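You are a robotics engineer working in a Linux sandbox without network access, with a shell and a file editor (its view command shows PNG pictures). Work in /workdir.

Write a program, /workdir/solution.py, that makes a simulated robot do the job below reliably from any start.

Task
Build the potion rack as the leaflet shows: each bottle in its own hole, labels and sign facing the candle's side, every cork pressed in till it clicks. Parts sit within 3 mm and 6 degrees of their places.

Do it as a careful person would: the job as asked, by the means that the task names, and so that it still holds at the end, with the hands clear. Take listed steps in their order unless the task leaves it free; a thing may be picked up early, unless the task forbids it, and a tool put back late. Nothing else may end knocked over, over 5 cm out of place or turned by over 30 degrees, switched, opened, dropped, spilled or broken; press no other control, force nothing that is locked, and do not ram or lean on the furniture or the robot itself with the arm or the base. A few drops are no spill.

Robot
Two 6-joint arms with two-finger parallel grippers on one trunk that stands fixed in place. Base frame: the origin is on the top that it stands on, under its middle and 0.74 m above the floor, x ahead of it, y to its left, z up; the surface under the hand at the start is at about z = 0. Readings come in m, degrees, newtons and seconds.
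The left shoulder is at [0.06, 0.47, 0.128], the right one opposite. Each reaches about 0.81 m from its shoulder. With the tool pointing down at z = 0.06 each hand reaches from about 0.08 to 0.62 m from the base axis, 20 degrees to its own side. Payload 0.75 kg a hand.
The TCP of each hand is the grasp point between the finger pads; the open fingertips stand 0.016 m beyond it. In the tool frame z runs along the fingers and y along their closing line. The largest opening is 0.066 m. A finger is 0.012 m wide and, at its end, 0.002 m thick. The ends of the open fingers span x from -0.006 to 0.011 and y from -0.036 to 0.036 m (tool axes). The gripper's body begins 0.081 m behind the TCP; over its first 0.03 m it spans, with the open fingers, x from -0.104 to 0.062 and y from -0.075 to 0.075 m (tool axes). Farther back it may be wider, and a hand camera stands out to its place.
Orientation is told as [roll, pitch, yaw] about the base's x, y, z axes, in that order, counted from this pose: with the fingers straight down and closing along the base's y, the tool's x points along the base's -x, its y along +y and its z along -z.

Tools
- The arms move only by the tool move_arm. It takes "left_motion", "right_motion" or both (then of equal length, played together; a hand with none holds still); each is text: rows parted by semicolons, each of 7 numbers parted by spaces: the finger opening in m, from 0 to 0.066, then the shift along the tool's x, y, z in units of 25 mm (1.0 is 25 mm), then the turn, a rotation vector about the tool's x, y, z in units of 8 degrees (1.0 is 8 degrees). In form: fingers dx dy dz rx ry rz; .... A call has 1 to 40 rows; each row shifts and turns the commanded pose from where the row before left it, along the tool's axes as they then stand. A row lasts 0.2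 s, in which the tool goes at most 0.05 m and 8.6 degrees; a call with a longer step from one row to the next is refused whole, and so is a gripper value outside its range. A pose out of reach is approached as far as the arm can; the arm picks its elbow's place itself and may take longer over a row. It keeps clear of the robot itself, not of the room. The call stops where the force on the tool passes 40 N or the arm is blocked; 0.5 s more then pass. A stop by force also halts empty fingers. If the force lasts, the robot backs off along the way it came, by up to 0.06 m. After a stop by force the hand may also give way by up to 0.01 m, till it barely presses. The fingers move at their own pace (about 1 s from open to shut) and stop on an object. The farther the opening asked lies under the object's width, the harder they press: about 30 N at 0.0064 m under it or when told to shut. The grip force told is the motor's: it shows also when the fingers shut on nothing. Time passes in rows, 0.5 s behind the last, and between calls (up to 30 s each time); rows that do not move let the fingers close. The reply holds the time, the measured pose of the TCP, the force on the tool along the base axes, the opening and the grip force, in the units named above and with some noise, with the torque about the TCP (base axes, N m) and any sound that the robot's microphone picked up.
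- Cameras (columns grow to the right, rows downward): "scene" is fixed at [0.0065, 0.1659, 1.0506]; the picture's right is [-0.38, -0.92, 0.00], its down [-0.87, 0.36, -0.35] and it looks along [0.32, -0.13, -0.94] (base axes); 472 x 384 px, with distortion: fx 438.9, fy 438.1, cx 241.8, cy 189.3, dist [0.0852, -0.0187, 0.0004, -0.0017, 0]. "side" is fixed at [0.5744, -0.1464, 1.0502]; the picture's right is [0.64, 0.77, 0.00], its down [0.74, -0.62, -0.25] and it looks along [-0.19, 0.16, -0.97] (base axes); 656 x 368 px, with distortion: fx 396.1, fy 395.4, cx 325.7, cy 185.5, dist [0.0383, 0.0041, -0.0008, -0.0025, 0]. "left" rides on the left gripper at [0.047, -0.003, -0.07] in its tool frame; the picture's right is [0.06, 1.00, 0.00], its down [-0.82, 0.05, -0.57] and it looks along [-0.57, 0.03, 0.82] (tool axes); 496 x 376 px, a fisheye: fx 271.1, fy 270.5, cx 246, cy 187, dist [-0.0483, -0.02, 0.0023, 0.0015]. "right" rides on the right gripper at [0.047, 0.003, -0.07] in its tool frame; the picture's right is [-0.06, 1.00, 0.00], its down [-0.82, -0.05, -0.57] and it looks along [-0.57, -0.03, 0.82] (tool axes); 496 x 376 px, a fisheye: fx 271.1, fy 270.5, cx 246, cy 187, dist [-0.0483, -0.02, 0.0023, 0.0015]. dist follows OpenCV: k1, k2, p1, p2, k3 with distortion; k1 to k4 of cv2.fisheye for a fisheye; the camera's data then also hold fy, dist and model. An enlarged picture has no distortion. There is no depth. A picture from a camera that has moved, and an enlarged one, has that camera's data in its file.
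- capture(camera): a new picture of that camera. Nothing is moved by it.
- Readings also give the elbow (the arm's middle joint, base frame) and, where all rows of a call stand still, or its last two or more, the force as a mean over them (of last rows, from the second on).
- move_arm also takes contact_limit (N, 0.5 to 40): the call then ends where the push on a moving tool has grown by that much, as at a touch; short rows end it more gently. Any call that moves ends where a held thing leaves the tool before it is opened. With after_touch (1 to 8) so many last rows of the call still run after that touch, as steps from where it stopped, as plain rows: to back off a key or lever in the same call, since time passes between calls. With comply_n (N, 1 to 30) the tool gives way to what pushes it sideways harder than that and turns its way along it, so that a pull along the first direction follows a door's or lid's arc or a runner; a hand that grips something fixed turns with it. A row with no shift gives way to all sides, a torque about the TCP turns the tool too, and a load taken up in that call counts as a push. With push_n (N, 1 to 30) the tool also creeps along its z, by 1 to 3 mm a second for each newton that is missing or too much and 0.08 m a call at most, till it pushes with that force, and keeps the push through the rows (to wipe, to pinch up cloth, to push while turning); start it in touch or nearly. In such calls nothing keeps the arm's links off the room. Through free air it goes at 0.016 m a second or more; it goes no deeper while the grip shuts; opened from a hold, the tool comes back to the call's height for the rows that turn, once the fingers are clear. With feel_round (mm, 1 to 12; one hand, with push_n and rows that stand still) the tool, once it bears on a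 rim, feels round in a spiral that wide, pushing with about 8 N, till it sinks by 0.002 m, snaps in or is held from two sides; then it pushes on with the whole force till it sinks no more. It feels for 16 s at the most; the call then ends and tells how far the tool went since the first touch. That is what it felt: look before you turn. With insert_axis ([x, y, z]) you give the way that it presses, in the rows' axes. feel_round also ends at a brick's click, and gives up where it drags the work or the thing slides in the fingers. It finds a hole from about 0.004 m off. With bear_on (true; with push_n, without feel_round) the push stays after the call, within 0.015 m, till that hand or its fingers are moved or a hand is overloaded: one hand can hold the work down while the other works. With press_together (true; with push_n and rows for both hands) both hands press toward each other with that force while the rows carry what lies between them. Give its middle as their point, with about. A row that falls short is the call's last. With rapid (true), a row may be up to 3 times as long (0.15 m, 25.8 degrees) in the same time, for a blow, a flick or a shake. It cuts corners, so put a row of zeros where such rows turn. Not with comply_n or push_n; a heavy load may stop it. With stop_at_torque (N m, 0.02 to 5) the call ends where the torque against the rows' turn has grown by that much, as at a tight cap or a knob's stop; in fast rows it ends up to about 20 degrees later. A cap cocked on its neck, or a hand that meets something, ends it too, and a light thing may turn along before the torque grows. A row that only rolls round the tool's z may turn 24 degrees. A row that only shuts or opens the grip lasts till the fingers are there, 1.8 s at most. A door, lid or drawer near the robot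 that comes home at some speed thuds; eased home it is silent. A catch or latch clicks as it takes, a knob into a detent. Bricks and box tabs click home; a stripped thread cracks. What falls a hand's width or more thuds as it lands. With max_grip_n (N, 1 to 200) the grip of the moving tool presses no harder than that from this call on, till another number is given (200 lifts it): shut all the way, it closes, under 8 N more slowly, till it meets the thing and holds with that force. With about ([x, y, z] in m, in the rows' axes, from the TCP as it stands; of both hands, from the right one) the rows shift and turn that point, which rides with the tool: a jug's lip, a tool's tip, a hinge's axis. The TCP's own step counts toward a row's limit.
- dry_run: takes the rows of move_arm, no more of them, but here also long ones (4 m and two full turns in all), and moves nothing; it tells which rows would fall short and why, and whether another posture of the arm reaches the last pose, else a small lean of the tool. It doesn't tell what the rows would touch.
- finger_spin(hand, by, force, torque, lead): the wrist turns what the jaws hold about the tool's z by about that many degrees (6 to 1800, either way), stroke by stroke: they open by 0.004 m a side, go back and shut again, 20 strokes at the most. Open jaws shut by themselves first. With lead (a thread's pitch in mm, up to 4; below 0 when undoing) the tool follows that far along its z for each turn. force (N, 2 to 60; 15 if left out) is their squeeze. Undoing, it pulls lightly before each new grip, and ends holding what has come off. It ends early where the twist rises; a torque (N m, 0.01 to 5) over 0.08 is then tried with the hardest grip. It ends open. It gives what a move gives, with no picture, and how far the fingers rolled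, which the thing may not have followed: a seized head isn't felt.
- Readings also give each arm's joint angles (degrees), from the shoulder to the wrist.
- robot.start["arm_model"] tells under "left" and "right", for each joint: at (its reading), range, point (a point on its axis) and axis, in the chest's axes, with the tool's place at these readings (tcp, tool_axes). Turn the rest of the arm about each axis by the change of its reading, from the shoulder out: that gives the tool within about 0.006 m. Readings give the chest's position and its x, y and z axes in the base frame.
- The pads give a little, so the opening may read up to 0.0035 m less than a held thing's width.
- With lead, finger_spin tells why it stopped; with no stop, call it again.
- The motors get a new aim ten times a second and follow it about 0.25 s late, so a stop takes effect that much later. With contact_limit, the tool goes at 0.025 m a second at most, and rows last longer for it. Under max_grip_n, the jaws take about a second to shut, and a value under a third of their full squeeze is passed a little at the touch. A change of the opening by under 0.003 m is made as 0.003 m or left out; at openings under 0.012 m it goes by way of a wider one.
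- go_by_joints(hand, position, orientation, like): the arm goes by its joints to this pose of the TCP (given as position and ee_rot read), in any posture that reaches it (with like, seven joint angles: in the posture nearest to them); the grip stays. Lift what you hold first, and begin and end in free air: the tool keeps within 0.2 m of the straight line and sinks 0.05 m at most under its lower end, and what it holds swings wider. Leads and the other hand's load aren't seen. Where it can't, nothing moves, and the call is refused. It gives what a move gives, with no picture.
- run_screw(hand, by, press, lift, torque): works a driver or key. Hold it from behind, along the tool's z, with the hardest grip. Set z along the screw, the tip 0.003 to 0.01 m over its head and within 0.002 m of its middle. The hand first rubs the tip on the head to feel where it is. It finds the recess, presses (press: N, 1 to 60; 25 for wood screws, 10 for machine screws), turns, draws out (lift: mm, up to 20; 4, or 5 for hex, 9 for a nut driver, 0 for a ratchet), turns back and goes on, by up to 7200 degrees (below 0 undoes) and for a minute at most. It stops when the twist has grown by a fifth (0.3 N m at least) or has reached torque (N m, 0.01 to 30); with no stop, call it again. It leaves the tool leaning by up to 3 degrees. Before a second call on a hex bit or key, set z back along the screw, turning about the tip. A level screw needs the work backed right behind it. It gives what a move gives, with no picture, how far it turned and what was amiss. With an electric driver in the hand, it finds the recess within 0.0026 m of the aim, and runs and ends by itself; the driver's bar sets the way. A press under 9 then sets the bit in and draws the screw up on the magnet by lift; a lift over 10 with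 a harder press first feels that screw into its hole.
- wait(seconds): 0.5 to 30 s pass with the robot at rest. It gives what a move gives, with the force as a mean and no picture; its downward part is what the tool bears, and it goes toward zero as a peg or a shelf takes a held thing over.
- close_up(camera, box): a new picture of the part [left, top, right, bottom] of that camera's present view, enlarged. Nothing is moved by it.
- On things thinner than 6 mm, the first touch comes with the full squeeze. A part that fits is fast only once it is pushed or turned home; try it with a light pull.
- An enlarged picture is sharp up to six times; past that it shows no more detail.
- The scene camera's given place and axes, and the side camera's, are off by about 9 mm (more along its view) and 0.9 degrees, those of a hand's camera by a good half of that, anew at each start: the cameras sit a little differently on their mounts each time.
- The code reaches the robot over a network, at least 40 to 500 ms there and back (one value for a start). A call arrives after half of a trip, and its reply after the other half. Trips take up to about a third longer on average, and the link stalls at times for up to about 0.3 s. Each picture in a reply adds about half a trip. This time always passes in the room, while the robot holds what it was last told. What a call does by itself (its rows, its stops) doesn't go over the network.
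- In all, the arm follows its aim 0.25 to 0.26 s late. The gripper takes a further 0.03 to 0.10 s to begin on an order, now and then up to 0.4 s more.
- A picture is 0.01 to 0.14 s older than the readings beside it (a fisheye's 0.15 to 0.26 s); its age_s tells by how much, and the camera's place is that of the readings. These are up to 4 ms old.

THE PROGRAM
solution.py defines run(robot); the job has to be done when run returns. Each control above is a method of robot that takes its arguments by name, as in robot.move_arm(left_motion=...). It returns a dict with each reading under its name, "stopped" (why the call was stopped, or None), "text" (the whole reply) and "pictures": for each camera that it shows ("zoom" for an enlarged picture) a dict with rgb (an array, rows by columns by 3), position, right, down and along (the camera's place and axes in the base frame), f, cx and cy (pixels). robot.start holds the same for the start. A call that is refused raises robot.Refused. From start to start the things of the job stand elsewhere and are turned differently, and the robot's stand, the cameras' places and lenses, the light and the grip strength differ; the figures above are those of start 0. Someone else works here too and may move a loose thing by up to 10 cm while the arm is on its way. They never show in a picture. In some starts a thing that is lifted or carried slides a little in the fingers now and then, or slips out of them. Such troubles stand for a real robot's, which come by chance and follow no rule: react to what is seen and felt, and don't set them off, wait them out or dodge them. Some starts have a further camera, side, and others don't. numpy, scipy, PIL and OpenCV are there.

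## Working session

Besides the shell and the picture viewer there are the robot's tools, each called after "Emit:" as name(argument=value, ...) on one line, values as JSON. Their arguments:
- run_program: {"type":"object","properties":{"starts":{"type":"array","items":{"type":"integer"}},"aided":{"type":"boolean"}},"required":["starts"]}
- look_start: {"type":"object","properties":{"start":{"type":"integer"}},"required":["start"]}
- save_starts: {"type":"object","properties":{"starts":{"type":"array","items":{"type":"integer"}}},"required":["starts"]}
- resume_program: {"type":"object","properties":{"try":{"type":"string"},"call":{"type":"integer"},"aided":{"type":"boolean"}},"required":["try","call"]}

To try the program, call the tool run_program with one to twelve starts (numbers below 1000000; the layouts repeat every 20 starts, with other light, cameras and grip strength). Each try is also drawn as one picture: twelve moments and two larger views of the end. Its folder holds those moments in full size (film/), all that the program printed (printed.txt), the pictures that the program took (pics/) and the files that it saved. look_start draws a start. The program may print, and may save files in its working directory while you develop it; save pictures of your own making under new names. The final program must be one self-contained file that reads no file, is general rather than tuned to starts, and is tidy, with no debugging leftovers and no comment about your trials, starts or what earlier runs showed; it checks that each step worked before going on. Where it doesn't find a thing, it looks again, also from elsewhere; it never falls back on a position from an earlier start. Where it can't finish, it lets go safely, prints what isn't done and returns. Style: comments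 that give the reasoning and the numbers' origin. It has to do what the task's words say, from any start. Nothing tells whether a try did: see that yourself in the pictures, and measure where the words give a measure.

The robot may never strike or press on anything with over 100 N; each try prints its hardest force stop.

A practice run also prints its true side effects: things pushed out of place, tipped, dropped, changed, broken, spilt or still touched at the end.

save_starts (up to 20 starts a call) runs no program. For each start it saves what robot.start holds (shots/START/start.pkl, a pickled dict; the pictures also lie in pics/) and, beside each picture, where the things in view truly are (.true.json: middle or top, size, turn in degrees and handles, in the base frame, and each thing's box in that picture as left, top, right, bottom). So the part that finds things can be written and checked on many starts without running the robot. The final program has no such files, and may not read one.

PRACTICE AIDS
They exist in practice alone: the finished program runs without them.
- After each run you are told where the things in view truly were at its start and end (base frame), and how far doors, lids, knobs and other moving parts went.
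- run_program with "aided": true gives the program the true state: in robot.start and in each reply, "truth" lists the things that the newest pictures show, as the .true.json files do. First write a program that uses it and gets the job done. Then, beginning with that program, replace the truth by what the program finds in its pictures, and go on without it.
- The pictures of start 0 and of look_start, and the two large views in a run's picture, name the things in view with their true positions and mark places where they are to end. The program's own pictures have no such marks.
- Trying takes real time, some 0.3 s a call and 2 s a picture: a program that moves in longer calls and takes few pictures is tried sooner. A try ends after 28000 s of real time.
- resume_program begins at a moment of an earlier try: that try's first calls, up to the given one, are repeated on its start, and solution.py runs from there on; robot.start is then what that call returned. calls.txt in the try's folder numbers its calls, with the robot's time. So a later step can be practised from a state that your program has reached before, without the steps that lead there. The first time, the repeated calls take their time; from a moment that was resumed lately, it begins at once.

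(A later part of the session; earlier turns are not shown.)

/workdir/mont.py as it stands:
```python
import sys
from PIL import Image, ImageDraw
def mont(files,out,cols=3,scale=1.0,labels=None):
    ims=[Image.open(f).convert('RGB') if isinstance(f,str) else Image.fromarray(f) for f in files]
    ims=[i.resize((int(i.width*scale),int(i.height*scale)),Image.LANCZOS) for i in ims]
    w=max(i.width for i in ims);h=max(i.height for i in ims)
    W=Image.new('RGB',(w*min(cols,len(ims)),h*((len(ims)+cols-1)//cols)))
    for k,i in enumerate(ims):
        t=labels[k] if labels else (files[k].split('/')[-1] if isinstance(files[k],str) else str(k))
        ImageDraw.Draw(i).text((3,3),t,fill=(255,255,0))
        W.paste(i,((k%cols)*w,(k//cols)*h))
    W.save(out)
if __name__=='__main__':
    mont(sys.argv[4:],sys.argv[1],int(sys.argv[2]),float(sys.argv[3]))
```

```bash
cd /workdir; cat > show.py <<'E'
import sys,pickle,glob
from mont import mont
def last(): return sorted(glob.glob('runs/*'))[-1]
if __name__=='__main__':
    d=sys.argv[1] if sys.argv[1]!='-' else last()
    L=pickle.load(open(d+'/log.pkl','rb'))['pics']
    idx=eval(sys.argv[4]) if len(sys.argv)>4 else range(len(L))
    mont([L[i]['rgb'] for i in idx],'pics/m.png',int(sys.argv[2]),float(sys.argv[3]),[f"{i} {L[i]['tag']}" for i in idx])
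E
d=$(ls -d runs/* | tail -1); cut -c1-200 $d/printed.txt | tail -12; python3 show.py - 4 1
```

```text
  File "solution.py", line 49, in zoom_at
    return x.pic(h,box,tag)
           ~~~~~^^^^^^^^^^^
  File "solution.py", line 29, in pic
    r=s.r.capture(camera=cam) if box is None else s.r.close_up(camera=cam,box=[int(b) for b in box]); s.n+=1
                                                  ~~~~~~~~~~~~^^^^^^^^^^^^^^^^^^^^^^^^^^^^^^^^^^^^^^
           ~~~~~~~~~~~~^^
Refused: -82 is not a number from 0 to 376Traceback (most recent call last):
  File "/workdir/show.py", line 6, in <module>
    L=pickle.load(open(d+'/log.pkl','rb'))['pics']
                  ~~~~^^^^^^^^^^^^^^^^^^^
FileNotFoundError: [Errno 2] No such file or directory: 'runs/005_start0/log.pkl'
```

View /workdir/pics/m.png

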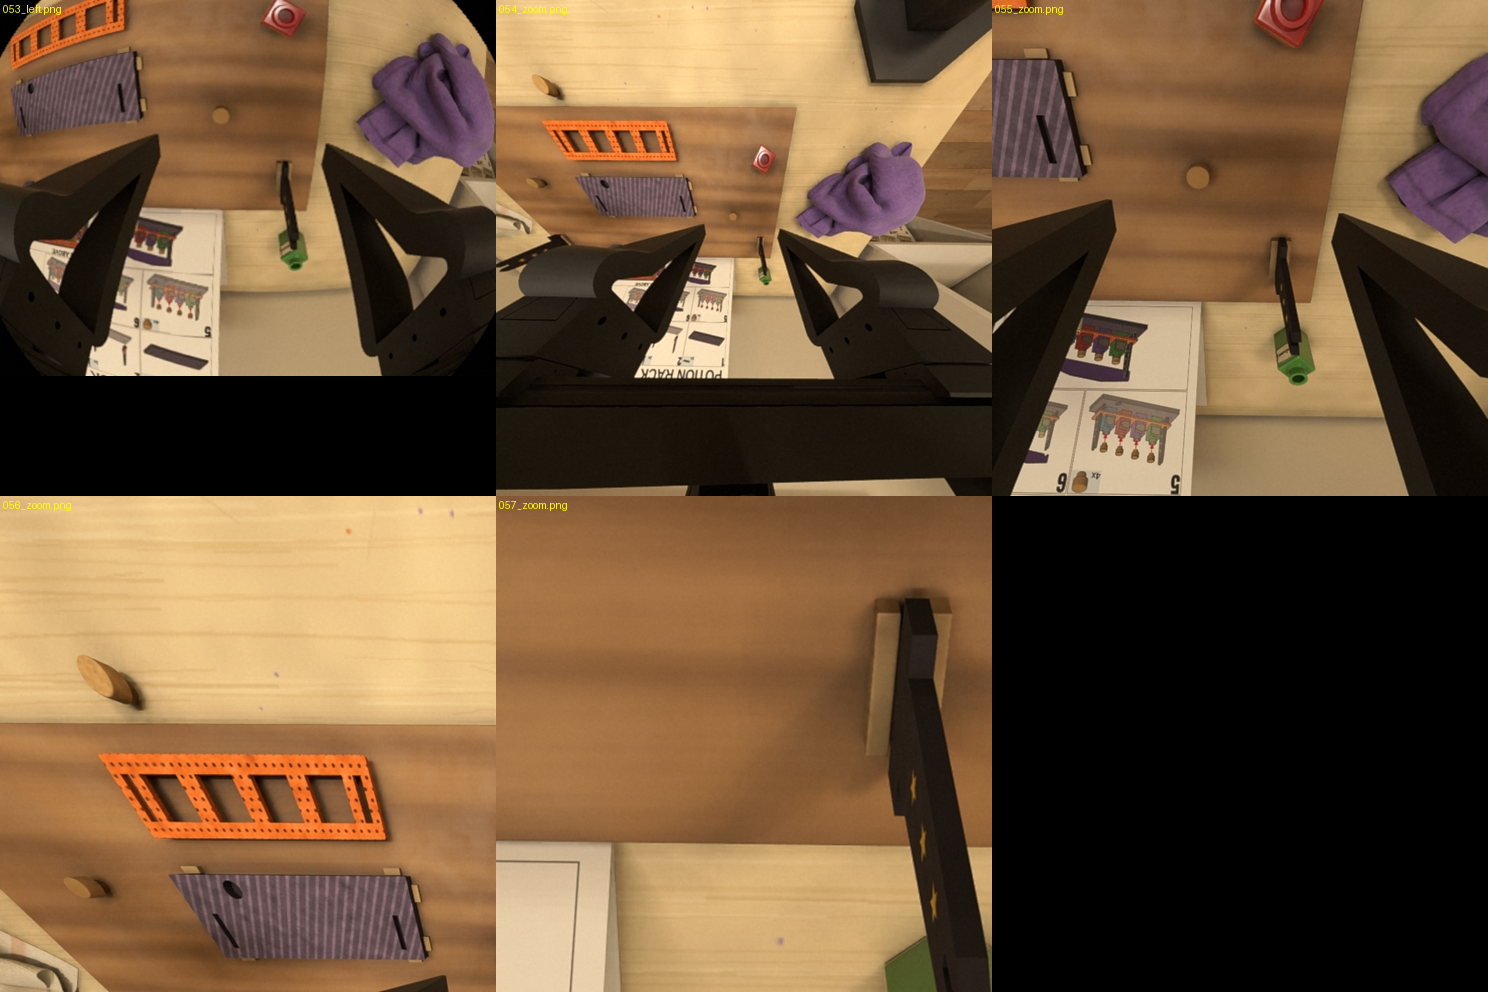

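```bash
cd /workdir; cat > dev/kin.py <<'E'
import numpy as np
from scipy.spatial.transform import Rotation
np.set_printoptions(precision=4,suppress=True,linewidth=200)
DOWN = np.diag([-1.0, 1.0, -1.0])
def rot(axis, deg):
    return Rotation.from_euler(axis, deg, degrees=True).as_matrix()
def pose(R=None, p=(0, 0, 0)):
    T = np.eye(4)
    if R is not None: T[:3, :3] = R
    T[:3, 3] = p
    return T
def inv(T):
    return pose(T[:3, :3].T, -T[:3, :3].T @ T[:3, 3])
def rotvec(R): return Rotation.from_matrix(R).as_rotvec()
def expm(w): return Rotation.from_rotvec(w).as_matrix()
def read_pose(rep,h): return pose(rot('xyz',rep[h+'_ee_rot'])@DOWN, rep[h+'_position'])
LINK=np.array([[0,0,1.],[0,1,0],[-1,0,0]])
class Kin:
    def __init__(s,start,h):
        m=start['arm_model'][h]; P=np.array(m['point'])+np.array([0,0,0.128])
        s.S=P[1]; s.L1=0.3059; s.L2=0.300; s.L3=0.1997
    def fk(s,q):
        az,e1,e2,r4,p5,r6=q
        Rz=rot('z',az)
        W=s.S+Rz@np.array([s.L1*np.cos(np.radians(e1))+s.L2*np.cos(np.radians(e1-e2)),0,s.L1*np.sin(np.radians(e1))+s.L2*np.sin(np.radians(e1-e2))])
        R=Rz@rot('y',e2-e1)@rot('XYX',[r4,p5,r6])@LINK
        return pose(R,W+s.L3*R[:,2])
    def ik(s,T):
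        d=T[:3,3]-s.L3*T[:3,2]-s.S; r=np.linalg.norm(d)
        c=(r*r-s.L1**2-s.L2**2)/(2*s.L1*s.L2)
        if abs(c)>1: return None
        e2=np.arccos(c); e1=np.arctan2(d[2],np.hypot(d[0],d[1]))+np.arctan2(s.L2*np.sin(e2),s.L1+s.L2*c)
        az,e1,e2=np.degrees([np.arctan2(d[1],d[0]),e1,e2])
        M=(rot('z',az)@rot('y',e2-e1)).T@T[:3,:3]@LINK.T
        return np.array([az,e1,e2,*np.degrees([np.arctan2(M[1,0],-M[2,0]),np.arccos(np.clip(M[0,0],-1,1)),np.arctan2(M[0,1],M[0,2])])])
E
cat > dev/x_base.py <<'E'
import pickle, time, os
def tilt(yaw,t=0,roll=0): return rot('xyz',[roll,-t,yaw])@DOWN
def fish(c,Pc):
    r=np.hypot(Pc[:,0],Pc[:,1]); th=np.arctan2(r,Pc[:,2]); k=c['dist']
    d=th*(1+k[0]*th**2+k[1]*th**4+k[2]*th**6+k[3]*th**8)/np.maximum(r,1e-9)
    return np.c_[c['cx']+c['f']*d*Pc[:,0],c['cy']+c['fy']*d*Pc[:,1]]
def campose(c): return pose(np.array([c['right'],c['down'],c['along']]).T,c['position'])
class X:
    def __init__(s,robot):
        s.r=robot; s.rep=robot.start; s.g={'left':0.066,'right':0.066}; s.log=[]; s.n=0; s.moves=[]
        s.cmd={h:read_pose(s.rep,h) for h in s.g}; s.k={h:Kin(s.rep,h) for h in s.g}
        s.cam={h:inv(s.cmd[h])@campose(s.rep['pictures'][h]) for h in s.g}
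    def go(s,h,T,g=None,still=2,step=0.04,**k):
        if g is not None: s.g[h]=g
        q=s.k[h].ik(T)
        if q is None or q[2]<22: print('OUT OF REACH',h,T[:3,3],q); return None
        A=s.cmd[h]; rv=rotvec(A[:3,:3].T@T[:3,:3]); d=T[:3,3]-A[:3,3]
        n=max(1,int(np.ceil(max(np.linalg.norm(d)/step,np.degrees(np.linalg.norm(rv))/7))))
        out=[];R=A[:3,:3]
        for i in range(n):
            out.append(' '.join('%.5f'%v for v in [s.g[h],*(R.T@d/n/0.025),*(np.degrees(rv)/n/8)])); R=R@expm(rv/n)
        out+=['%.4f 0 0 0 0 0 0'%s.g[h]]*still
        s.rep=s.r.move_arm(**{h+'_motion':';'.join(out)},**k); s.n+=1
        s.cmd[h]=T.copy(); M=read_pose(s.rep,h); qm=s.k[h].ik(M)
        s.moves.append((h,T,M,q,qm,s.rep[h+'_contact_force']))
        print(s.n,h,'q',q.round(0),'lag',(q-qm).round(2),'err mm',((M[:3,3]-T[:3,3])*1000).round(1),'F',s.rep[h+'_contact_force'],s.rep[h+'_opening'],s.rep['stopped'])
        if s.rep['stopped']: s.cmd[h]=M
        return s.rep
    def pic(s,cam,box=None,tag=''):
        r=s.r.capture(camera=cam) if box is None else s.r.close_up(camera=cam,box=[int(b) for b in box]); s.n+=1
        p=dict(list(r['pictures'].values())[0]); p['cam']=cam; p['tag']=tag; p['n']=s.n; p['box']=box
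        p['rep']={k:v for k,v in s.rep.items() if k not in('pictures','text','truth')}; p['truth']=r.get('truth')
        s.log.append(p); return p
    def zoom(s,h,P,rad,tag=''):
        C=read_pose(s.rep,h)@s.cam[h]
        Pc=(np.array(P)-C[:3,3])@C[:3,:3]; u=Pc[:2]/Pc[2]; w=rad/Pc[2]
        px=fish(s.r.start['pictures'][h],np.array([[u[0]+a*w,u[1]+b*w,1] for a,b in((-1,0),(1,0),(0,1),(0,-1))]))
        box=[np.clip(px[:,0].min(),0,470),np.clip(px[:,1].min(),0,350),np.clip(px[:,0].max(),26,496),np.clip(px[:,1].max(),26,376)]
        return s.pic(h,box,tag)
    def look(s,h,P,R,dist,off=25):
        d=R@np.array([-np.sin(np.radians(off)),0,np.cos(np.radians(off))])
        return pose(R,np.array(P)-d*dist-R@s.cam[h][:3,3])
    def via(s,h,T,z=0.18):
        A=s.cmd[h].copy()
        if A[2,3]<z-0.005: A[2,3]=z; s.go(h,A,still=0)
        B=T.copy(); B[2,3]=max(z,B[2,3])
        if B[2,3]>T[2,3]: s.go(h,B,still=0)
        return s.go(h,T)
    def save(s,name='log.pkl'):
        pickle.dump({'start':s.r.start,'pics':s.log,'moves':s.moves},open(name,'wb'))
def run(robot):
    x=X(robot)
    try: main(x)
    finally: x.save()
E
cat dev/kin.py dev/x_base.py > solution.py; cat >> solution.py <<'E'
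def main(x):
    def view(h,P,R,dist,off,rads,tag,z=0.18):
        if x.via(h,x.look(h,P,R,dist,off),z):
            for r in rads: x.zoom(h,P,r,tag)
    x.go('left',pose(tilt(0),[0.25,0.3,0.22]))
    view('right',[0.335,-0.015,0.021],tilt(0,0),0.2,12,[0.14],'plinth',0.14)
    view('right',[0.237,-0.015,0.02],tilt(0,0),0.2,12,[0.13],'shelf',0.14)
    view('right',[0.47,-0.015,0.027],tilt(0,35),0.23,20,[0.125],'sign',0.14)
    x.zoom('right',[0.47,0.07,0.027],0.04,'signL')
    view('right',[0.563,-0.291,0.03],tilt(25,25),0.28,20,[0.05],'candle')
    view('right',[0.305,-0.228,0.018],tilt(60,50),0.2,20,[0.022],'cork')
    x.zoom('right',[0.335,-0.015,0.021],0.12,'plinth low')
    x.via('right',pose(tilt(0),[0.25,-0.33,0.25]))
    view('left',[0.46,0.275,0.07],tilt(-80,30),0.22,20,[0.085],'end')
    view('left',[0.264,0.26,0.04],tilt(-60,30),0.2,20,[0.05],'red')
    # the right gripper as the left camera sees it
    x.via('left',pose(tilt(-90,55),[0.3,0.16,0.16]))
    for yaw in (0,90):
        x.go('right',pose(tilt(yaw),[0.3,-0.1,0.12]),g=0.04)
        x.zoom('left',[0.3,-0.1,0.2],0.14,'grip%d'%yaw)
        x.zoom('left',[0.3,-0.1,0.15],0.06,'fing%d'%yaw)
E
```

```text
(no output)
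```

Emit:
run_program(starts=[0])

```text
start 0: the program ran to its end; ended at 41 s after 33 calls; force stops 0; side effects: none; picture: runs/006_start0/film.png
truly, at the start (base frame, m): rack end middle [0.46, 0.275, 0.069], turned -90.0 degrees; rack end middle [0.46, -0.305, 0.069], turned -90.0 degrees; holed shelf middle [0.237, -0.015, 0.018], turned -90.0 degrees; potion bottle middle [0.574, 0.299, 0.033], turned -45.0 degrees; potion bottle middle [0.211, -0.394, 0.033], turned -139.0 degrees; potion bottle middle [0.264, 0.26, 0.041], turned 153.0 degrees; potion bottle middle [0.486, -0.163, 0.041], turned -86.0 degrees; potions sign middle [0.47, -0.015, 0.027], turned -90.0 degrees; resin candle middle [0.563, -0.291, 0.03], turned 22.0 degrees; cork stopper middle [0.171, -0.088, 0.01], turned 13.0 degrees; cork stopper middle [0.219, -0.275, 0.018], turned 14.0 degrees; cork stopper middle [0.374, 0.2, 0.018], turned 121.0 degrees; cork stopper middle [0.305, -0.228, 0.018], turned 58.0 degrees; potion rack plinth middle [0.335, -0.015, 0.015], turned -90.0 degrees; potion project board middle [0.355, -0.015, 0.008], turned -90.0 degrees; potion leaflet middle [0.616, -0.015, 0.133], turned -90.0 degrees
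truly, at the end (base frame, m): rack end middle [0.46, 0.275, 0.069], turned -90.0 degrees; rack end middle [0.46, -0.305, 0.069], turned -90.0 degrees; holed shelf middle [0.237, -0.015, 0.018], turned -90.0 degrees; potion bottle middle [0.574, 0.299, 0.033], turned -45.0 degrees; potion bottle middle [0.211, -0.394, 0.033], turned -139.0 degrees; potion bottle middle [0.264, 0.26, 0.041], turned 153.0 degrees; potion bottle middle [0.486, -0.163, 0.041], turned -86.0 degrees; potions sign middle [0.47, -0.015, 0.027], turned -90.0 degrees; resin candle middle [0.563, -0.291, 0.03], turned 22.0 degrees; cork stopper middle [0.171, -0.088, 0.01], turned 13.0 degrees; cork stopper middle [0.219, -0.275, 0.018], turned 14.0 degrees; cork stopper middle [0.374, 0.2, 0.018], turned 121.0 degrees; cork stopper middle [0.305, -0.228, 0.018], turned 58.0 degrees; potion rack plinth middle [0.335, -0.015, 0.015], turned -90.0 degrees; potion project board middle [0.355, -0.015, 0.008], turned -90.0 degrees; potion leaflet middle [0.616, -0.015, 0.133], turned -90.0 degrees
one
4 right q [68. 52. 57.  0. 85. 68.] lag [-0.12  1.74  0.49  0.13 -0.43 -0.22] err mm [ -0.2   0.9 -12.2] F [3.7, 8.7, 0.5] 0.066 None
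6 right q [ 68.  50.  62. -35.  68.  78.] lag [-0.21  0.23  0.75 -0.29 -0.64  0.13] err mm [-1.7  1.8  1.5] F [1.4, 2.6, 3.0] 0.066 None
7 right q [ 68.  50.  63. -35.  66.  79.] lag [-0.22 -0.28  0.88 -0.02 -0.6   0.04] err mm [-0.8  2.3  7.5] F [0.6, 0.5, 2.4] 0.066 None
10 right q [ 68.  52.  56. -34.  73.  74.] lag [-0.23  1.4  -0.48  0.58  0.3  -0.7 ] err mm [ -0.3   1.2 -14.6] F [-0.8, -1.1, -2.7] 0.066 None
11 right q [ 16.  84.  97.   5.  52. -12.] lag [ 0.14  1.32 -0.14 -0.88  0.01  0.4 ] err mm [  0.3   1.5 -10.2] F [2.1, 0.8, -1.3] 0.066 None
13 right q [  9. 124. 138.  50.  51. -75.] lag [ 0.28  0.61  0.3  -0.74  0.14  0.7 ] err mm [3.  0.4 1.3] F [4.0, 2.0, 1.4] 0.066 None
14 right q [   9.  107.  153.   80.   37. -116.] lag [-0.33 -0.39  0.62 -0.81 -0.29  0.39] err mm [3.6 2.9 6.4] F [0.0, -0.1, 2.4] 0.066 None
17 right q [  9. 124. 138.  50.  51. -75.] lag [ 0.77  0.42 -1.14 -1.67 -0.01  1.9 ] err mm [-1.2 -0.2 -5.8] F [1.7, 1.3, -2.7] 0.066 None
18 right q [ 36. 102.  98.   0.  94.  36.] lag [ 0.11 -0.9  -0.63 -0.25  0.41  0.19] err mm [-2.2 -1.1  0.4] F [-3.5, -2.5, -3.4] 0.066 None
19 left q [ -1.  75.  89. -31.  73.  87.] lag [-0.05 -0.92 -1.35  0.69  0.52 -0.37] err mm [-4.5 -1.3  0.1] F [-5.9, -0.6, -1.1] 0.066 None
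20 left q [ -1.  75.  90. -31.  72.  88.] lag [-0.12 -0.82 -0.66  0.81  0.07 -0.53] err mm [-2.8 -1.4  3.4] F [-1.3, -0.2, 1.1] 0.066 None
22 left q [-25. 123. 129. -19.  60.  41.] lag [-1.21  0.51 -0.29  1.38  0.35 -1.89] err mm [ 2.1 -0.1 -2. ] F [3.2, -0.9, 1.4] 0.066 None
23 left q [-25. 121. 137. -22.  50.  45.] lag [-0.76 -1.33 -0.11  1.   -0.35 -1.11] err mm [-0.6  0.3  4.7] F [-1.8, 0.3, 2.5] 0.066 None
25 left q [-25. 123. 129. -19.  60.  41.] lag [-0.73  0.22 -1.08  1.21  0.62 -1.36] err mm [-0.9  0.  -5.9] F [1.7, -1.9, -3.4] 0.066 None
26 left q [-31.  87. 115. -66.  50.  99.] lag [-0.25 -1.28 -0.8  -0.41  0.25  0.34] err mm [-2.   4.2  2.2] F [-3.6, 1.5, -0.1] 0.066 None
27 left q [-31.  85. 117. -69.  48. 104.] lag [-0.17 -0.88  0.19  0.13 -0.26 -0.16] err mm [0.4 0.2 7.2] F [0.5, 1.0, 2.8] 0.066 None
28 right q [57. 61. 75.  0. 76. 57.] lag [-0.09 -0.72 -0.09 -0.14 -0.24  0.15] err mm [-1.6 -0.4  5.1] F [-4.1, -5.5, -1.1] 0.0399 None
31 right q [ 57.  61.  75.   0.  76. -33.] lag [-0.18 -0.34  0.08  0.18  0.05 -0.32] err mm [-0.3  0.9  3. ] F [-1.5, -2.0, -1.0] 0.0399 None
```

```bash
cd /workdir; d=$(ls -d runs/* | tail -1); cut -c1-170 $d/printed.txt; python3 show.py - 4 1
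```

```text
1 left q [-42.  98. 101.   0.  88. -42.] lag [ 0.06  0.9   0.41  0.12  0.06 -0.05] err mm [ 1.9 -2.6 -1.9] F [3.7, -3.5, 2.7] 0.066 None
2 right q [58. 40. 37.  0. 94. 58.] lag [ 0.3  -0.38  0.11  0.06 -0.21  0.11] err mm [ 2.3 -2.1  4.1] F [-5.5, -8.9, -3.0] 0.066 None
4 right q [68. 52. 57.  0. 85. 68.] lag [-0.12  1.74  0.49  0.13 -0.43 -0.22] err mm [ -0.2   0.9 -12.2] F [3.7, 8.7, 0.5] 0.066 None
6 right q [ 68.  50.  62. -35.  68.  78.] lag [-0.21  0.23  0.75 -0.29 -0.64  0.13] err mm [-1.7  1.8  1.5] F [1.4, 2.6, 3.0] 0.066 None
7 right q [ 68.  50.  63. -35.  66.  79.] lag [-0.22 -0.28  0.88 -0.02 -0.6   0.04] err mm [-0.8  2.3  7.5] F [0.6, 0.5, 2.4] 0.066 None
10 right q [ 68.  52.  56. -34.  73.  74.] lag [-0.23  1.4  -0.48  0.58  0.3  -0.7 ] err mm [ -0.3   1.2 -14.6] F [-0.8, -1.1, -2.7] 0.066 None
11 right q [ 16.  84.  97.   5.  52. -12.] lag [ 0.14  1.32 -0.14 -0.88  0.01  0.4 ] err mm [  0.3   1.5 -10.2] F [2.1, 0.8, -1.3] 0.066 None
13 right q [  9. 124. 138.  50.  51. -75.] lag [ 0.28  0.61  0.3  -0.74  0.14  0.7 ] err mm [3.  0.4 1.3] F [4.0, 2.0, 1.4] 0.066 None
14 right q [   9.  107.  153.   80.   37. -116.] lag [-0.33 -0.39  0.62 -0.81 -0.29  0.39] err mm [3.6 2.9 6.4] F [0.0, -0.1, 2.4] 0.066 None
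17 right q [  9. 124. 138.  50.  51. -75.] lag [ 0.77  0.42 -1.14 -1.67 -0.01  1.9 ] err mm [-1.2 -0.2 -5.8] F [1.7, 1.3, -2.7] 0.066 None
18 right q [ 36. 102.  98.   0.  94.  36.] lag [ 0.11 -0.9  -0.63 -0.25  0.41  0.19] err mm [-2.2 -1.1  0.4] F [-3.5, -2.5, -3.4] 0.066 None
19 left q [ -1.  75.  89. -31.  73.  87.] lag [-0.05 -0.92 -1.35  0.69  0.52 -0.37] err mm [-4.5 -1.3  0.1] F [-5.9, -0.6, -1.1] 0.066 None
20 left q [ -1.  75.  90. -31.  72.  88.] lag [-0.12 -0.82 -0.66  0.81  0.07 -0.53] err mm [-2.8 -1.4  3.4] F [-1.3, -0.2, 1.1] 0.066 None
22 left q [-25. 123. 129. -19.  60.  41.] lag [-1.21  0.51 -0.29  1.38  0.35 -1.89] err mm [ 2.1 -0.1 -2. ] F [3.2, -0.9, 1.4] 0.066 None
23 left q [-25. 121. 137. -22.  50.  45.] lag [-0.76 -1.33 -0.11  1.   -0.35 -1.11] err mm [-0.6  0.3  4.7] F [-1.8, 0.3, 2.5] 0.066 None
25 left q [-25. 123. 129. -19.  60.  41.] lag [-0.73  0.22 -1.08  1.21  0.62 -1.36] err mm [-0.9  0.  -5.9] F [1.7, -1.9, -3.4] 0.066 None
26 left q [-31.  87. 115. -66.  50.  99.] lag [-0.25 -1.28 -0.8  -0.41  0.25  0.34] err mm [-2.   4.2  2.2] F [-3.6, 1.5, -0.1] 0.066 None
27 left q [-31.  85. 117. -69.  48. 104.] lag [-0.17 -0.88  0.19  0.13 -0.26 -0.16] err mm [0.4 0.2 7.2] F [0.5, 1.0, 2.8] 0.066 None
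28 right q [57. 61. 75.  0. 76. 57.] lag [-0.09 -0.72 -0.09 -0.14 -0.24  0.15] err mm [-1.6 -0.4  5.1] F [-4.1, -5.5, -1.1] 0.0399 None
31 right q [ 57.  61.  75.   0.  76. -33.] lag [-0.18 -0.34  0.08  0.18  0.05 -0.32] err mm [-0.3  0.9  3. ] F [-1.5, -2.0, -1.0] 0.0399 None
```

View /workdir/pics/m.png

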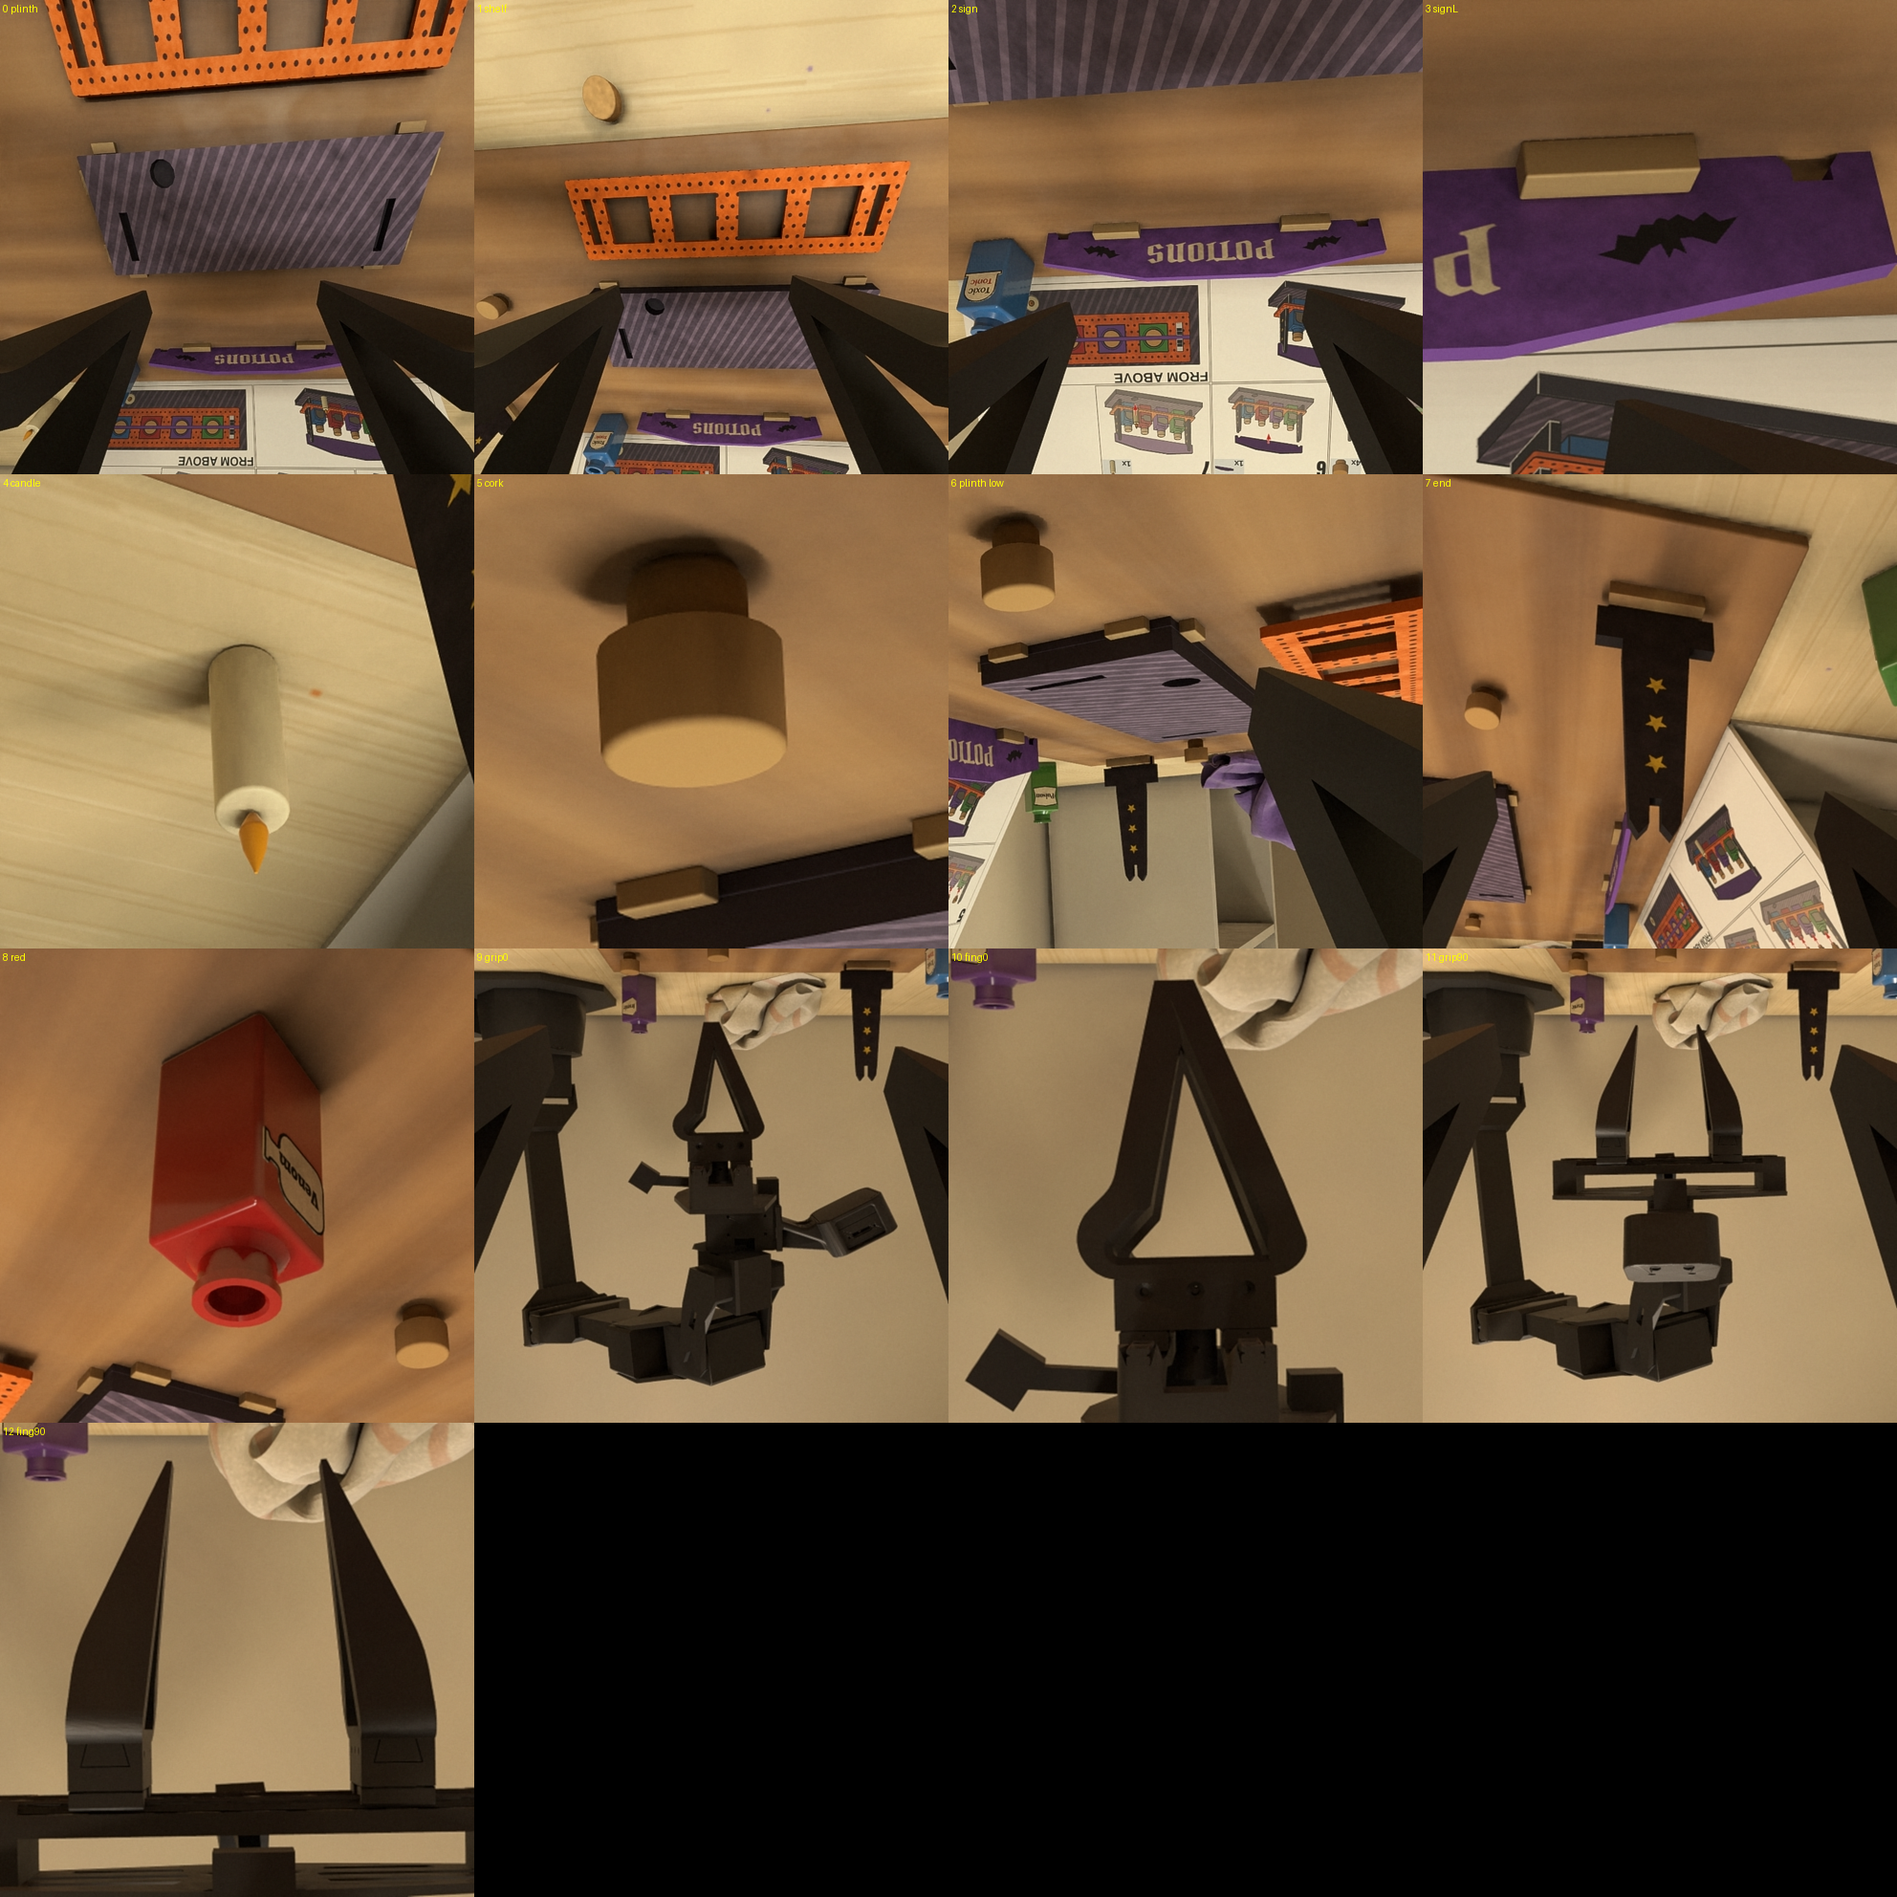

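```bash
cd /workdir; cat > dev/rect.py <<'E'
import sys; sys.path.insert(0,'dev'); sys.path.insert(0,'.')
import pickle, cv2
from kin import *
from scipy.optimize import least_squares
L=pickle.load(open('runs/006_start0/log.pkl','rb'))['pics']
def campose(c): return pose(np.array([c['right'],c['down'],c['along']]).T,c['position'])
def proj(c,T,P):
    Q=(np.array(P,float)-T[:3,3])@T[:3,:3]; return Q[...,:2]/Q[...,2:]*c['f']+[c['cx'],c['cy']]
def pnp(c,P,px,w=1e-3):
    T0=campose(c)
    def mk(v): return pose(expm(v[:3])@T0[:3,:3],T0[:3,3]+v[3:])
    r=least_squares(lambda v:np.r_[(proj(c,mk(v),P)-px).ravel(),v[:3]*w*10,v[3:]*w*100],np.zeros(6))
    print('rot',np.degrees(r.x[:3]).round(2),'pos',(r.x[3:]*1000).round(1),'res',np.abs(r.fun[:-6]).max().round(2))
    return mk(r.x)
def refine(c,T,segs,it=4):
    """snap the pose to straight edges"""
    img=cv2.GaussianBlur(c['rgb'].astype('f4'),(0,0),0.7)
    for k in range(it):
        P=[];N=[];M=[]
        for a,b in segs:
            X=np.linspace(a,b,40)[3:-3]; u=proj(c,T,X); t=u[-1]-u[0]; t/=np.linalg.norm(t); n=np.array([-t[1],t[0]])
            s=np.arange(-3,3.01,0.1); m=u[:,None]+s[None,:,None]*n
            pr=cv2.remap(img,m[...,0].astype('f4'),m[...,1].astype('f4'),cv2.INTER_CUBIC)
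            g=np.linalg.norm(pr[:,8:]-pr[:,:-8],axis=2); d=s[4:-4][g.argmax(1)]
            P+=list(X);N+=[n]*len(X);M+=list(u+d[:,None]*n)
        P,N,M=map(np.array,(P,N,M)); T0=T
        def mk(v): return pose(expm(v[:3])@T0[:3,:3],T0[:3,3]+v[3:])
        r=least_squares(lambda v:np.r_[((proj(c,mk(v),P)-M)*N).sum(1),v*3],np.zeros(6),loss='cauchy',f_scale=0.4); T=mk(r.x)
    T0=campose(c); print(' refined rot',np.degrees(rotvec(T[:3,:3]@T0[:3,:3].T)).round(2),'pos',((T[:3,3]-T0[:3,3])*1000).round(1),'med',np.median(np.abs(r.fun)).round(2))
    return T
def rectify(c,T,O,ex,ey,xr,yr,res=0.2,grid=5):
    xs=np.arange(xr[0],xr[1],res); ys=np.arange(yr[0],yr[1],res)
    P=np.array(O)+xs[None,:,None]*np.array(ex)/1000+ys[:,None,None]*np.array(ey)/1000
    m=proj(c,T,P).astype('f4'); return cv2.remap(c['rgb'],m[...,0],m[...,1],cv2.INTER_CUBIC),xs,ys
def cross(im,xs,ys,f,x=None,y=None,th=None):
    v=f(im.astype(float))
    if x is not None: v=v[:,np.abs(xs-x)<1].mean(1); t=ys
    else: v=v[np.abs(ys-y)<1].mean(0); t=xs
    i=np.nonzero((v[1:]-th)*(v[:-1]-th)<0)[0]
    return (t[i]+(th-v[i])/(v[i+1]-v[i])*(t[1]-t[0])).round(2)
def loop(P): return list(zip(P,np.roll(P,-1,0)))
k=1984/1932
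def px(i,pts): return np.array(pts)*k-[496*(i%4),496*(i//4)]
E
cat > dev/g1.py <<'E'
from rect import *
from PIL import Image
c=L[0]; O=np.array([0.335,-0.015,0.021])
P=O+np.array([[-42,-118,0],[-42,118,0],[42,118,0],[42,-118,0]])/1000
T=pnp(c,P,px(0,[(79,160),(452,134),(408,269),(118,281)])); T=refine(c,T,loop(P))
a,xs,ys=rectify(c,T,O,[0,-1,0],[-1,0,0],(-125,125),(-50,50))
g=lambda i:i.mean(2)
for y in(-20,-12,0): print('slot y',y,cross(a,xs,ys,g,y=y,th=42))
for x in(-96,96): print('slot x',x,cross(a,xs,ys,g,x=x,th=42))
for y in(27,29,31): print('hole',y,cross(a,xs,ys,g,y=y,th=48))
for x in(64,66,68): print('hole',x,cross(a,xs,ys,g,x=x,th=48))
c=L[1]; O=np.array([0.237,-0.015,0.020])
P=O+np.array([[-27,-108,0],[-27,108,0],[27,108,0],[27,-108,0]])/1000
T=pnp(c,P,px(1,[(576,185),(927,164),(895,255),(599,264)])); T=refine(c,T,loop(P)[1:2]+loop(P)[2:])
b,xs,ys=rectify(c,T,O,[0,-1,0],[-1,0,0],(-125,125),(-35,35))
g=lambda i:i[...,0]
for y in(-10,0,10): print('shelf',y,cross(b,xs,ys,g,y=y,th=170))
for x in(-96,-66,-22,22,66,96): print('shelf x',x,cross(b,xs,ys,g,x=x,th=170))
Image.fromarray(np.vstack([a,b])).save('pics/m.png')
E
python3 dev/g1.py
```

```text
rot [-1.85  2.33  0.52] pos [11.4 -6.8 -0. ] res 0.33
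 refined rot [-2.03  1.04  0.65] pos [ 7.3 -5.5 -0.7] med 0.17
slot y -20 [-100.01  -94.08   93.71  100.13]
slot y -12 [-100.29  -94.3    93.69  100.41]
slot y 0 [-100.02  -94.13   93.75  100.16]
slot x -96 [-30.33   6.24]
slot x 96 [-30.13   6.28]
hole 27 [53.88 70.4 ]
hole 29 [53.87 70.51]
hole 31 [53.96 70.35]
hole 64 [-35.24 -34.33 -21.66  -0.93   0.64   1.61   6.17  20.42  37.28]
hole 66 [-36.72 -26.97 -24.68  -1.1    4.37  21.29  36.47]
hole 68 [-31.67 -27.07 -25.47 -23.26  -0.61   0.13  22.97  35.28]
rot [-2.33  1.37  0.53] pos [10.  -4.9  0. ] res 1.38
 refined rot [-2.25  0.88  0.65] pos [ 8.7 -5.3 -1.3] med 0.17
shelf -10 [-108.37 -100.46  -93.47  -84.59  -53.25  -38.82   -1.55   -0.73    6.41    6.87   85.05   92.84  100.8   107.74]
shelf 0 [-108.33 -106.09 -103.89 -100.46  -93.41  -92.26  -89.83  -85.09  -53.4   -50.24  -47.73  -43.2   -40.44  -38.72   -5.45   -1.56    1.52    5.64   38.84   40.5    43.69   47.56   50.58   53.16
   92.59   93.09  106.68  107.47]
shelf 10 [-113.23 -108.62 -100.48  -93.51  -84.52  -53.5   -38.54   -7.32    7.33   38.71   53.15   84.75   92.16  100.87  107.54]
shelf x -96 [-27.3  -15.53  15.4   27.27]
shelf x -66 [-27.05 -22.27 -19.72 -15.74  15.5   19.91  21.99  27.17]
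shelf x -22 [-16.47 -16.19  15.54  26.96]
shelf x 22 [-25.91 -22.07  15.83  26.8 ]
shelf x 66 [-26.43 -22.6  -19.37 -16.03  15.69  19.68  22.41  26.84]
shelf x 96 [-26.96 -21.98 -19.82  15.87  19.62  22.08  26.65]
```

View /workdir/pics/m.png

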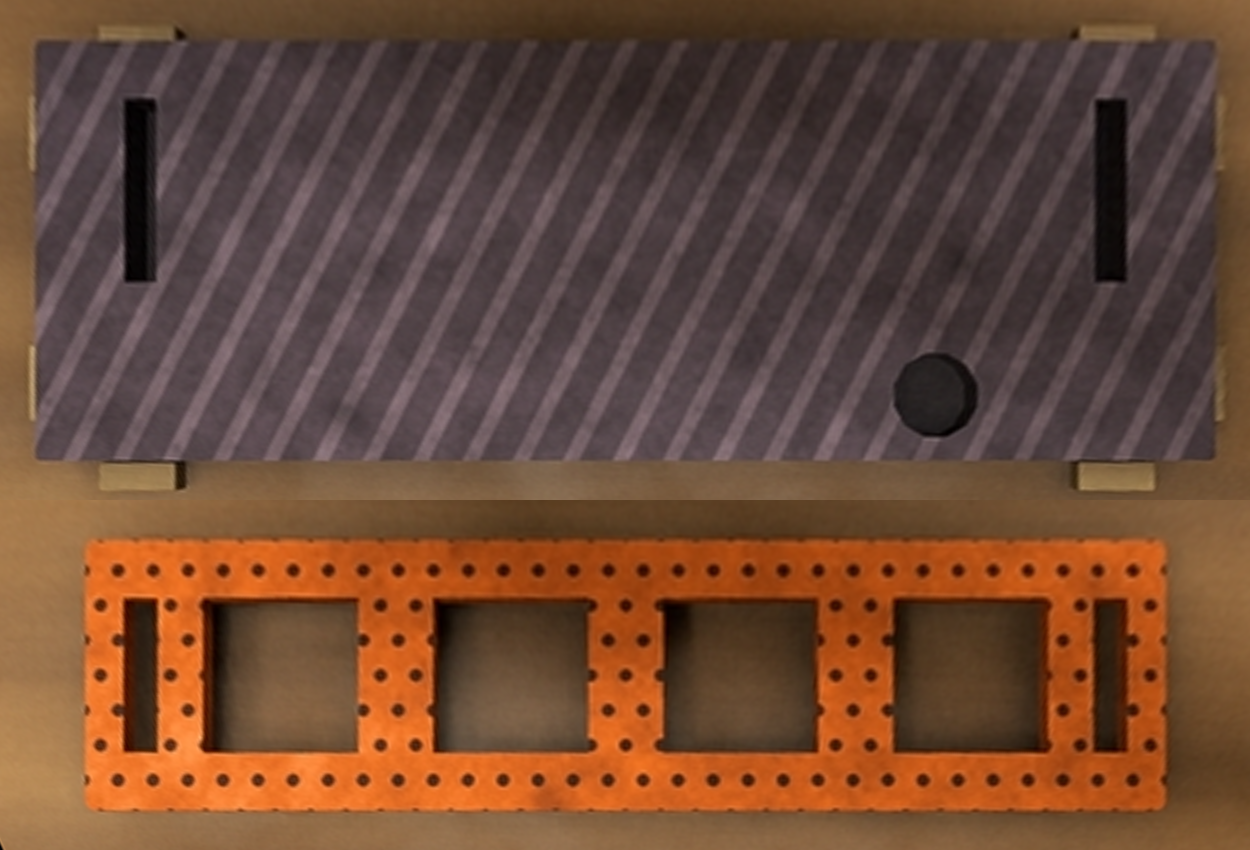

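```bash
cd /workdir; cat > dev/g2.py <<'E'
from rect import *
from PIL import Image, ImageDraw
def grid(a,xs,ys,step=5):
    im=Image.fromarray(np.clip(255*(a/255.)**0.6,0,255).astype('u1')); d=ImageDraw.Draw(im)
    for x in np.arange(np.ceil(xs[0]/step)*step,xs[-1],step):
        u=(x-xs[0])/(xs[1]-xs[0]); d.line([(u,0),(u,8)],fill=(0,255,255)); 
        if x%(2*step)==0: d.text((u-5,9),'%d'%x,fill=(0,255,255))
    for y in np.arange(np.ceil(ys[0]/step)*step,ys[-1],step):
        u=(y-ys[0])/(ys[1]-ys[0]); d.line([(0,u),(8,u)],fill=(0,255,255)); 
        if y%(2*step)==0: d.text((10,u-5),'%d'%y,fill=(0,255,255))
    return im
W=Image.new('RGB',(1500,900))
# end: face toward +y
c=L[7]; T=campose(c); O=np.array([0.46,0.278,0.008])
P=np.array([[0.433,0.278,0.02],[0.487,0.278,0.02],[0.52,0.315,0.008],[0.46-.008,0.278,0.131],[0.46+.008,0.278,0.131]])
T=pnp(c,P,px(7,[(1627,617),(1744,633),(1841,556),(1668,854),(1700,857)]),w=10)
a,xs,ys=rectify(c,T,O,[1,0,0],[0,0,1],(-35,35),(-5,130),res=0.15); W.paste(grid(a,xs,ys),(0,0))
g=lambda i:i[...,0]
for y in(13,20,25,28,32,35,40,60,80,100,108,112,116,119,121): print('end',y,cross(a,xs,ys,g,y=y,th=75))
for x in(-24,24,0,-7,7): print('end x',x,cross(a,xs,ys,g,x=x,th=75))
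# sign
c=L[2]; O=np.array([0.468,-0.015,0.008])
P=O+np.array([[0,-108,0],[0,108,0],[0,108,24],[0,-108,24]])/1000
T=pnp(c,P,px(2,[(1066,237),(1408,223),(1412,254),(1063,268)]),w=30)
a,xs,ys=rectify(c,T,O,[0,-1,0],[0,0,1],(-115,115),(-8,45),res=0.225); W.paste(grid(a,xs,ys),(470,0))
a,xs,ys=rectify(L[3],T,O,[0,-1,0],[0,0,1],(-115,-25),(-8,45),res=0.1); W.paste(grid(a,xs,ys),(470,250))
W.save('pics/m.png')
E
python3 dev/g2.py
```

```text
rot [-1.09 -2.4  -0.36] pos [0.7 2.8 1. ] res 6.74
end 13 [-25.01  27.59]
end 20 [-24.99  27.56]
end 25 [-25.05  27.43]
end 28 [-25.05  27.09]
end 32 [-25.07  25.81]
end 35 [-13.87  15.49]
end 40 [-13.87  15.22]
end 60 [-12.97  13.91]
end 80 [-12.02  12.6 ]
end 100 [-11.08  11.37]
end 108 [-10.71  10.82  25.92  28.54]
end 112 [-10.53  -2.12   1.91  10.41  22.18  25.06  28.73  28.93]
end 116 [-10.65  -2.15   1.88   9.84  18.56  21.37  25.25  27.29  27.79  28.42]
end 119 [-14.53 -11.05 -10.37  -2.9    1.9    8.42  15.78  18.56  22.22  22.72  23.97  25.23]
end 121 [-12.12 -11.36  -8.61  -4.38   3.2    7.14  13.84  16.7   20.63  21.77  30.25  31.21]
end x -24 [10.93 34.1 ]
end x 24 [  0.1    9.51  33.14 110.12 113.09 116.99 119.51]
end x 0 [ -1.89   8.61  48.31  54.29  67.87  74.16  87.51  93.86 109.06]
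end x -7 [  0.49   8.68 123.26]
end x 7 [ -2.02   8.32 121.04]
rot [-2.48 -0.47 -1.65] pos [ 1.7 -1.7 -0.9] res 9.69
```

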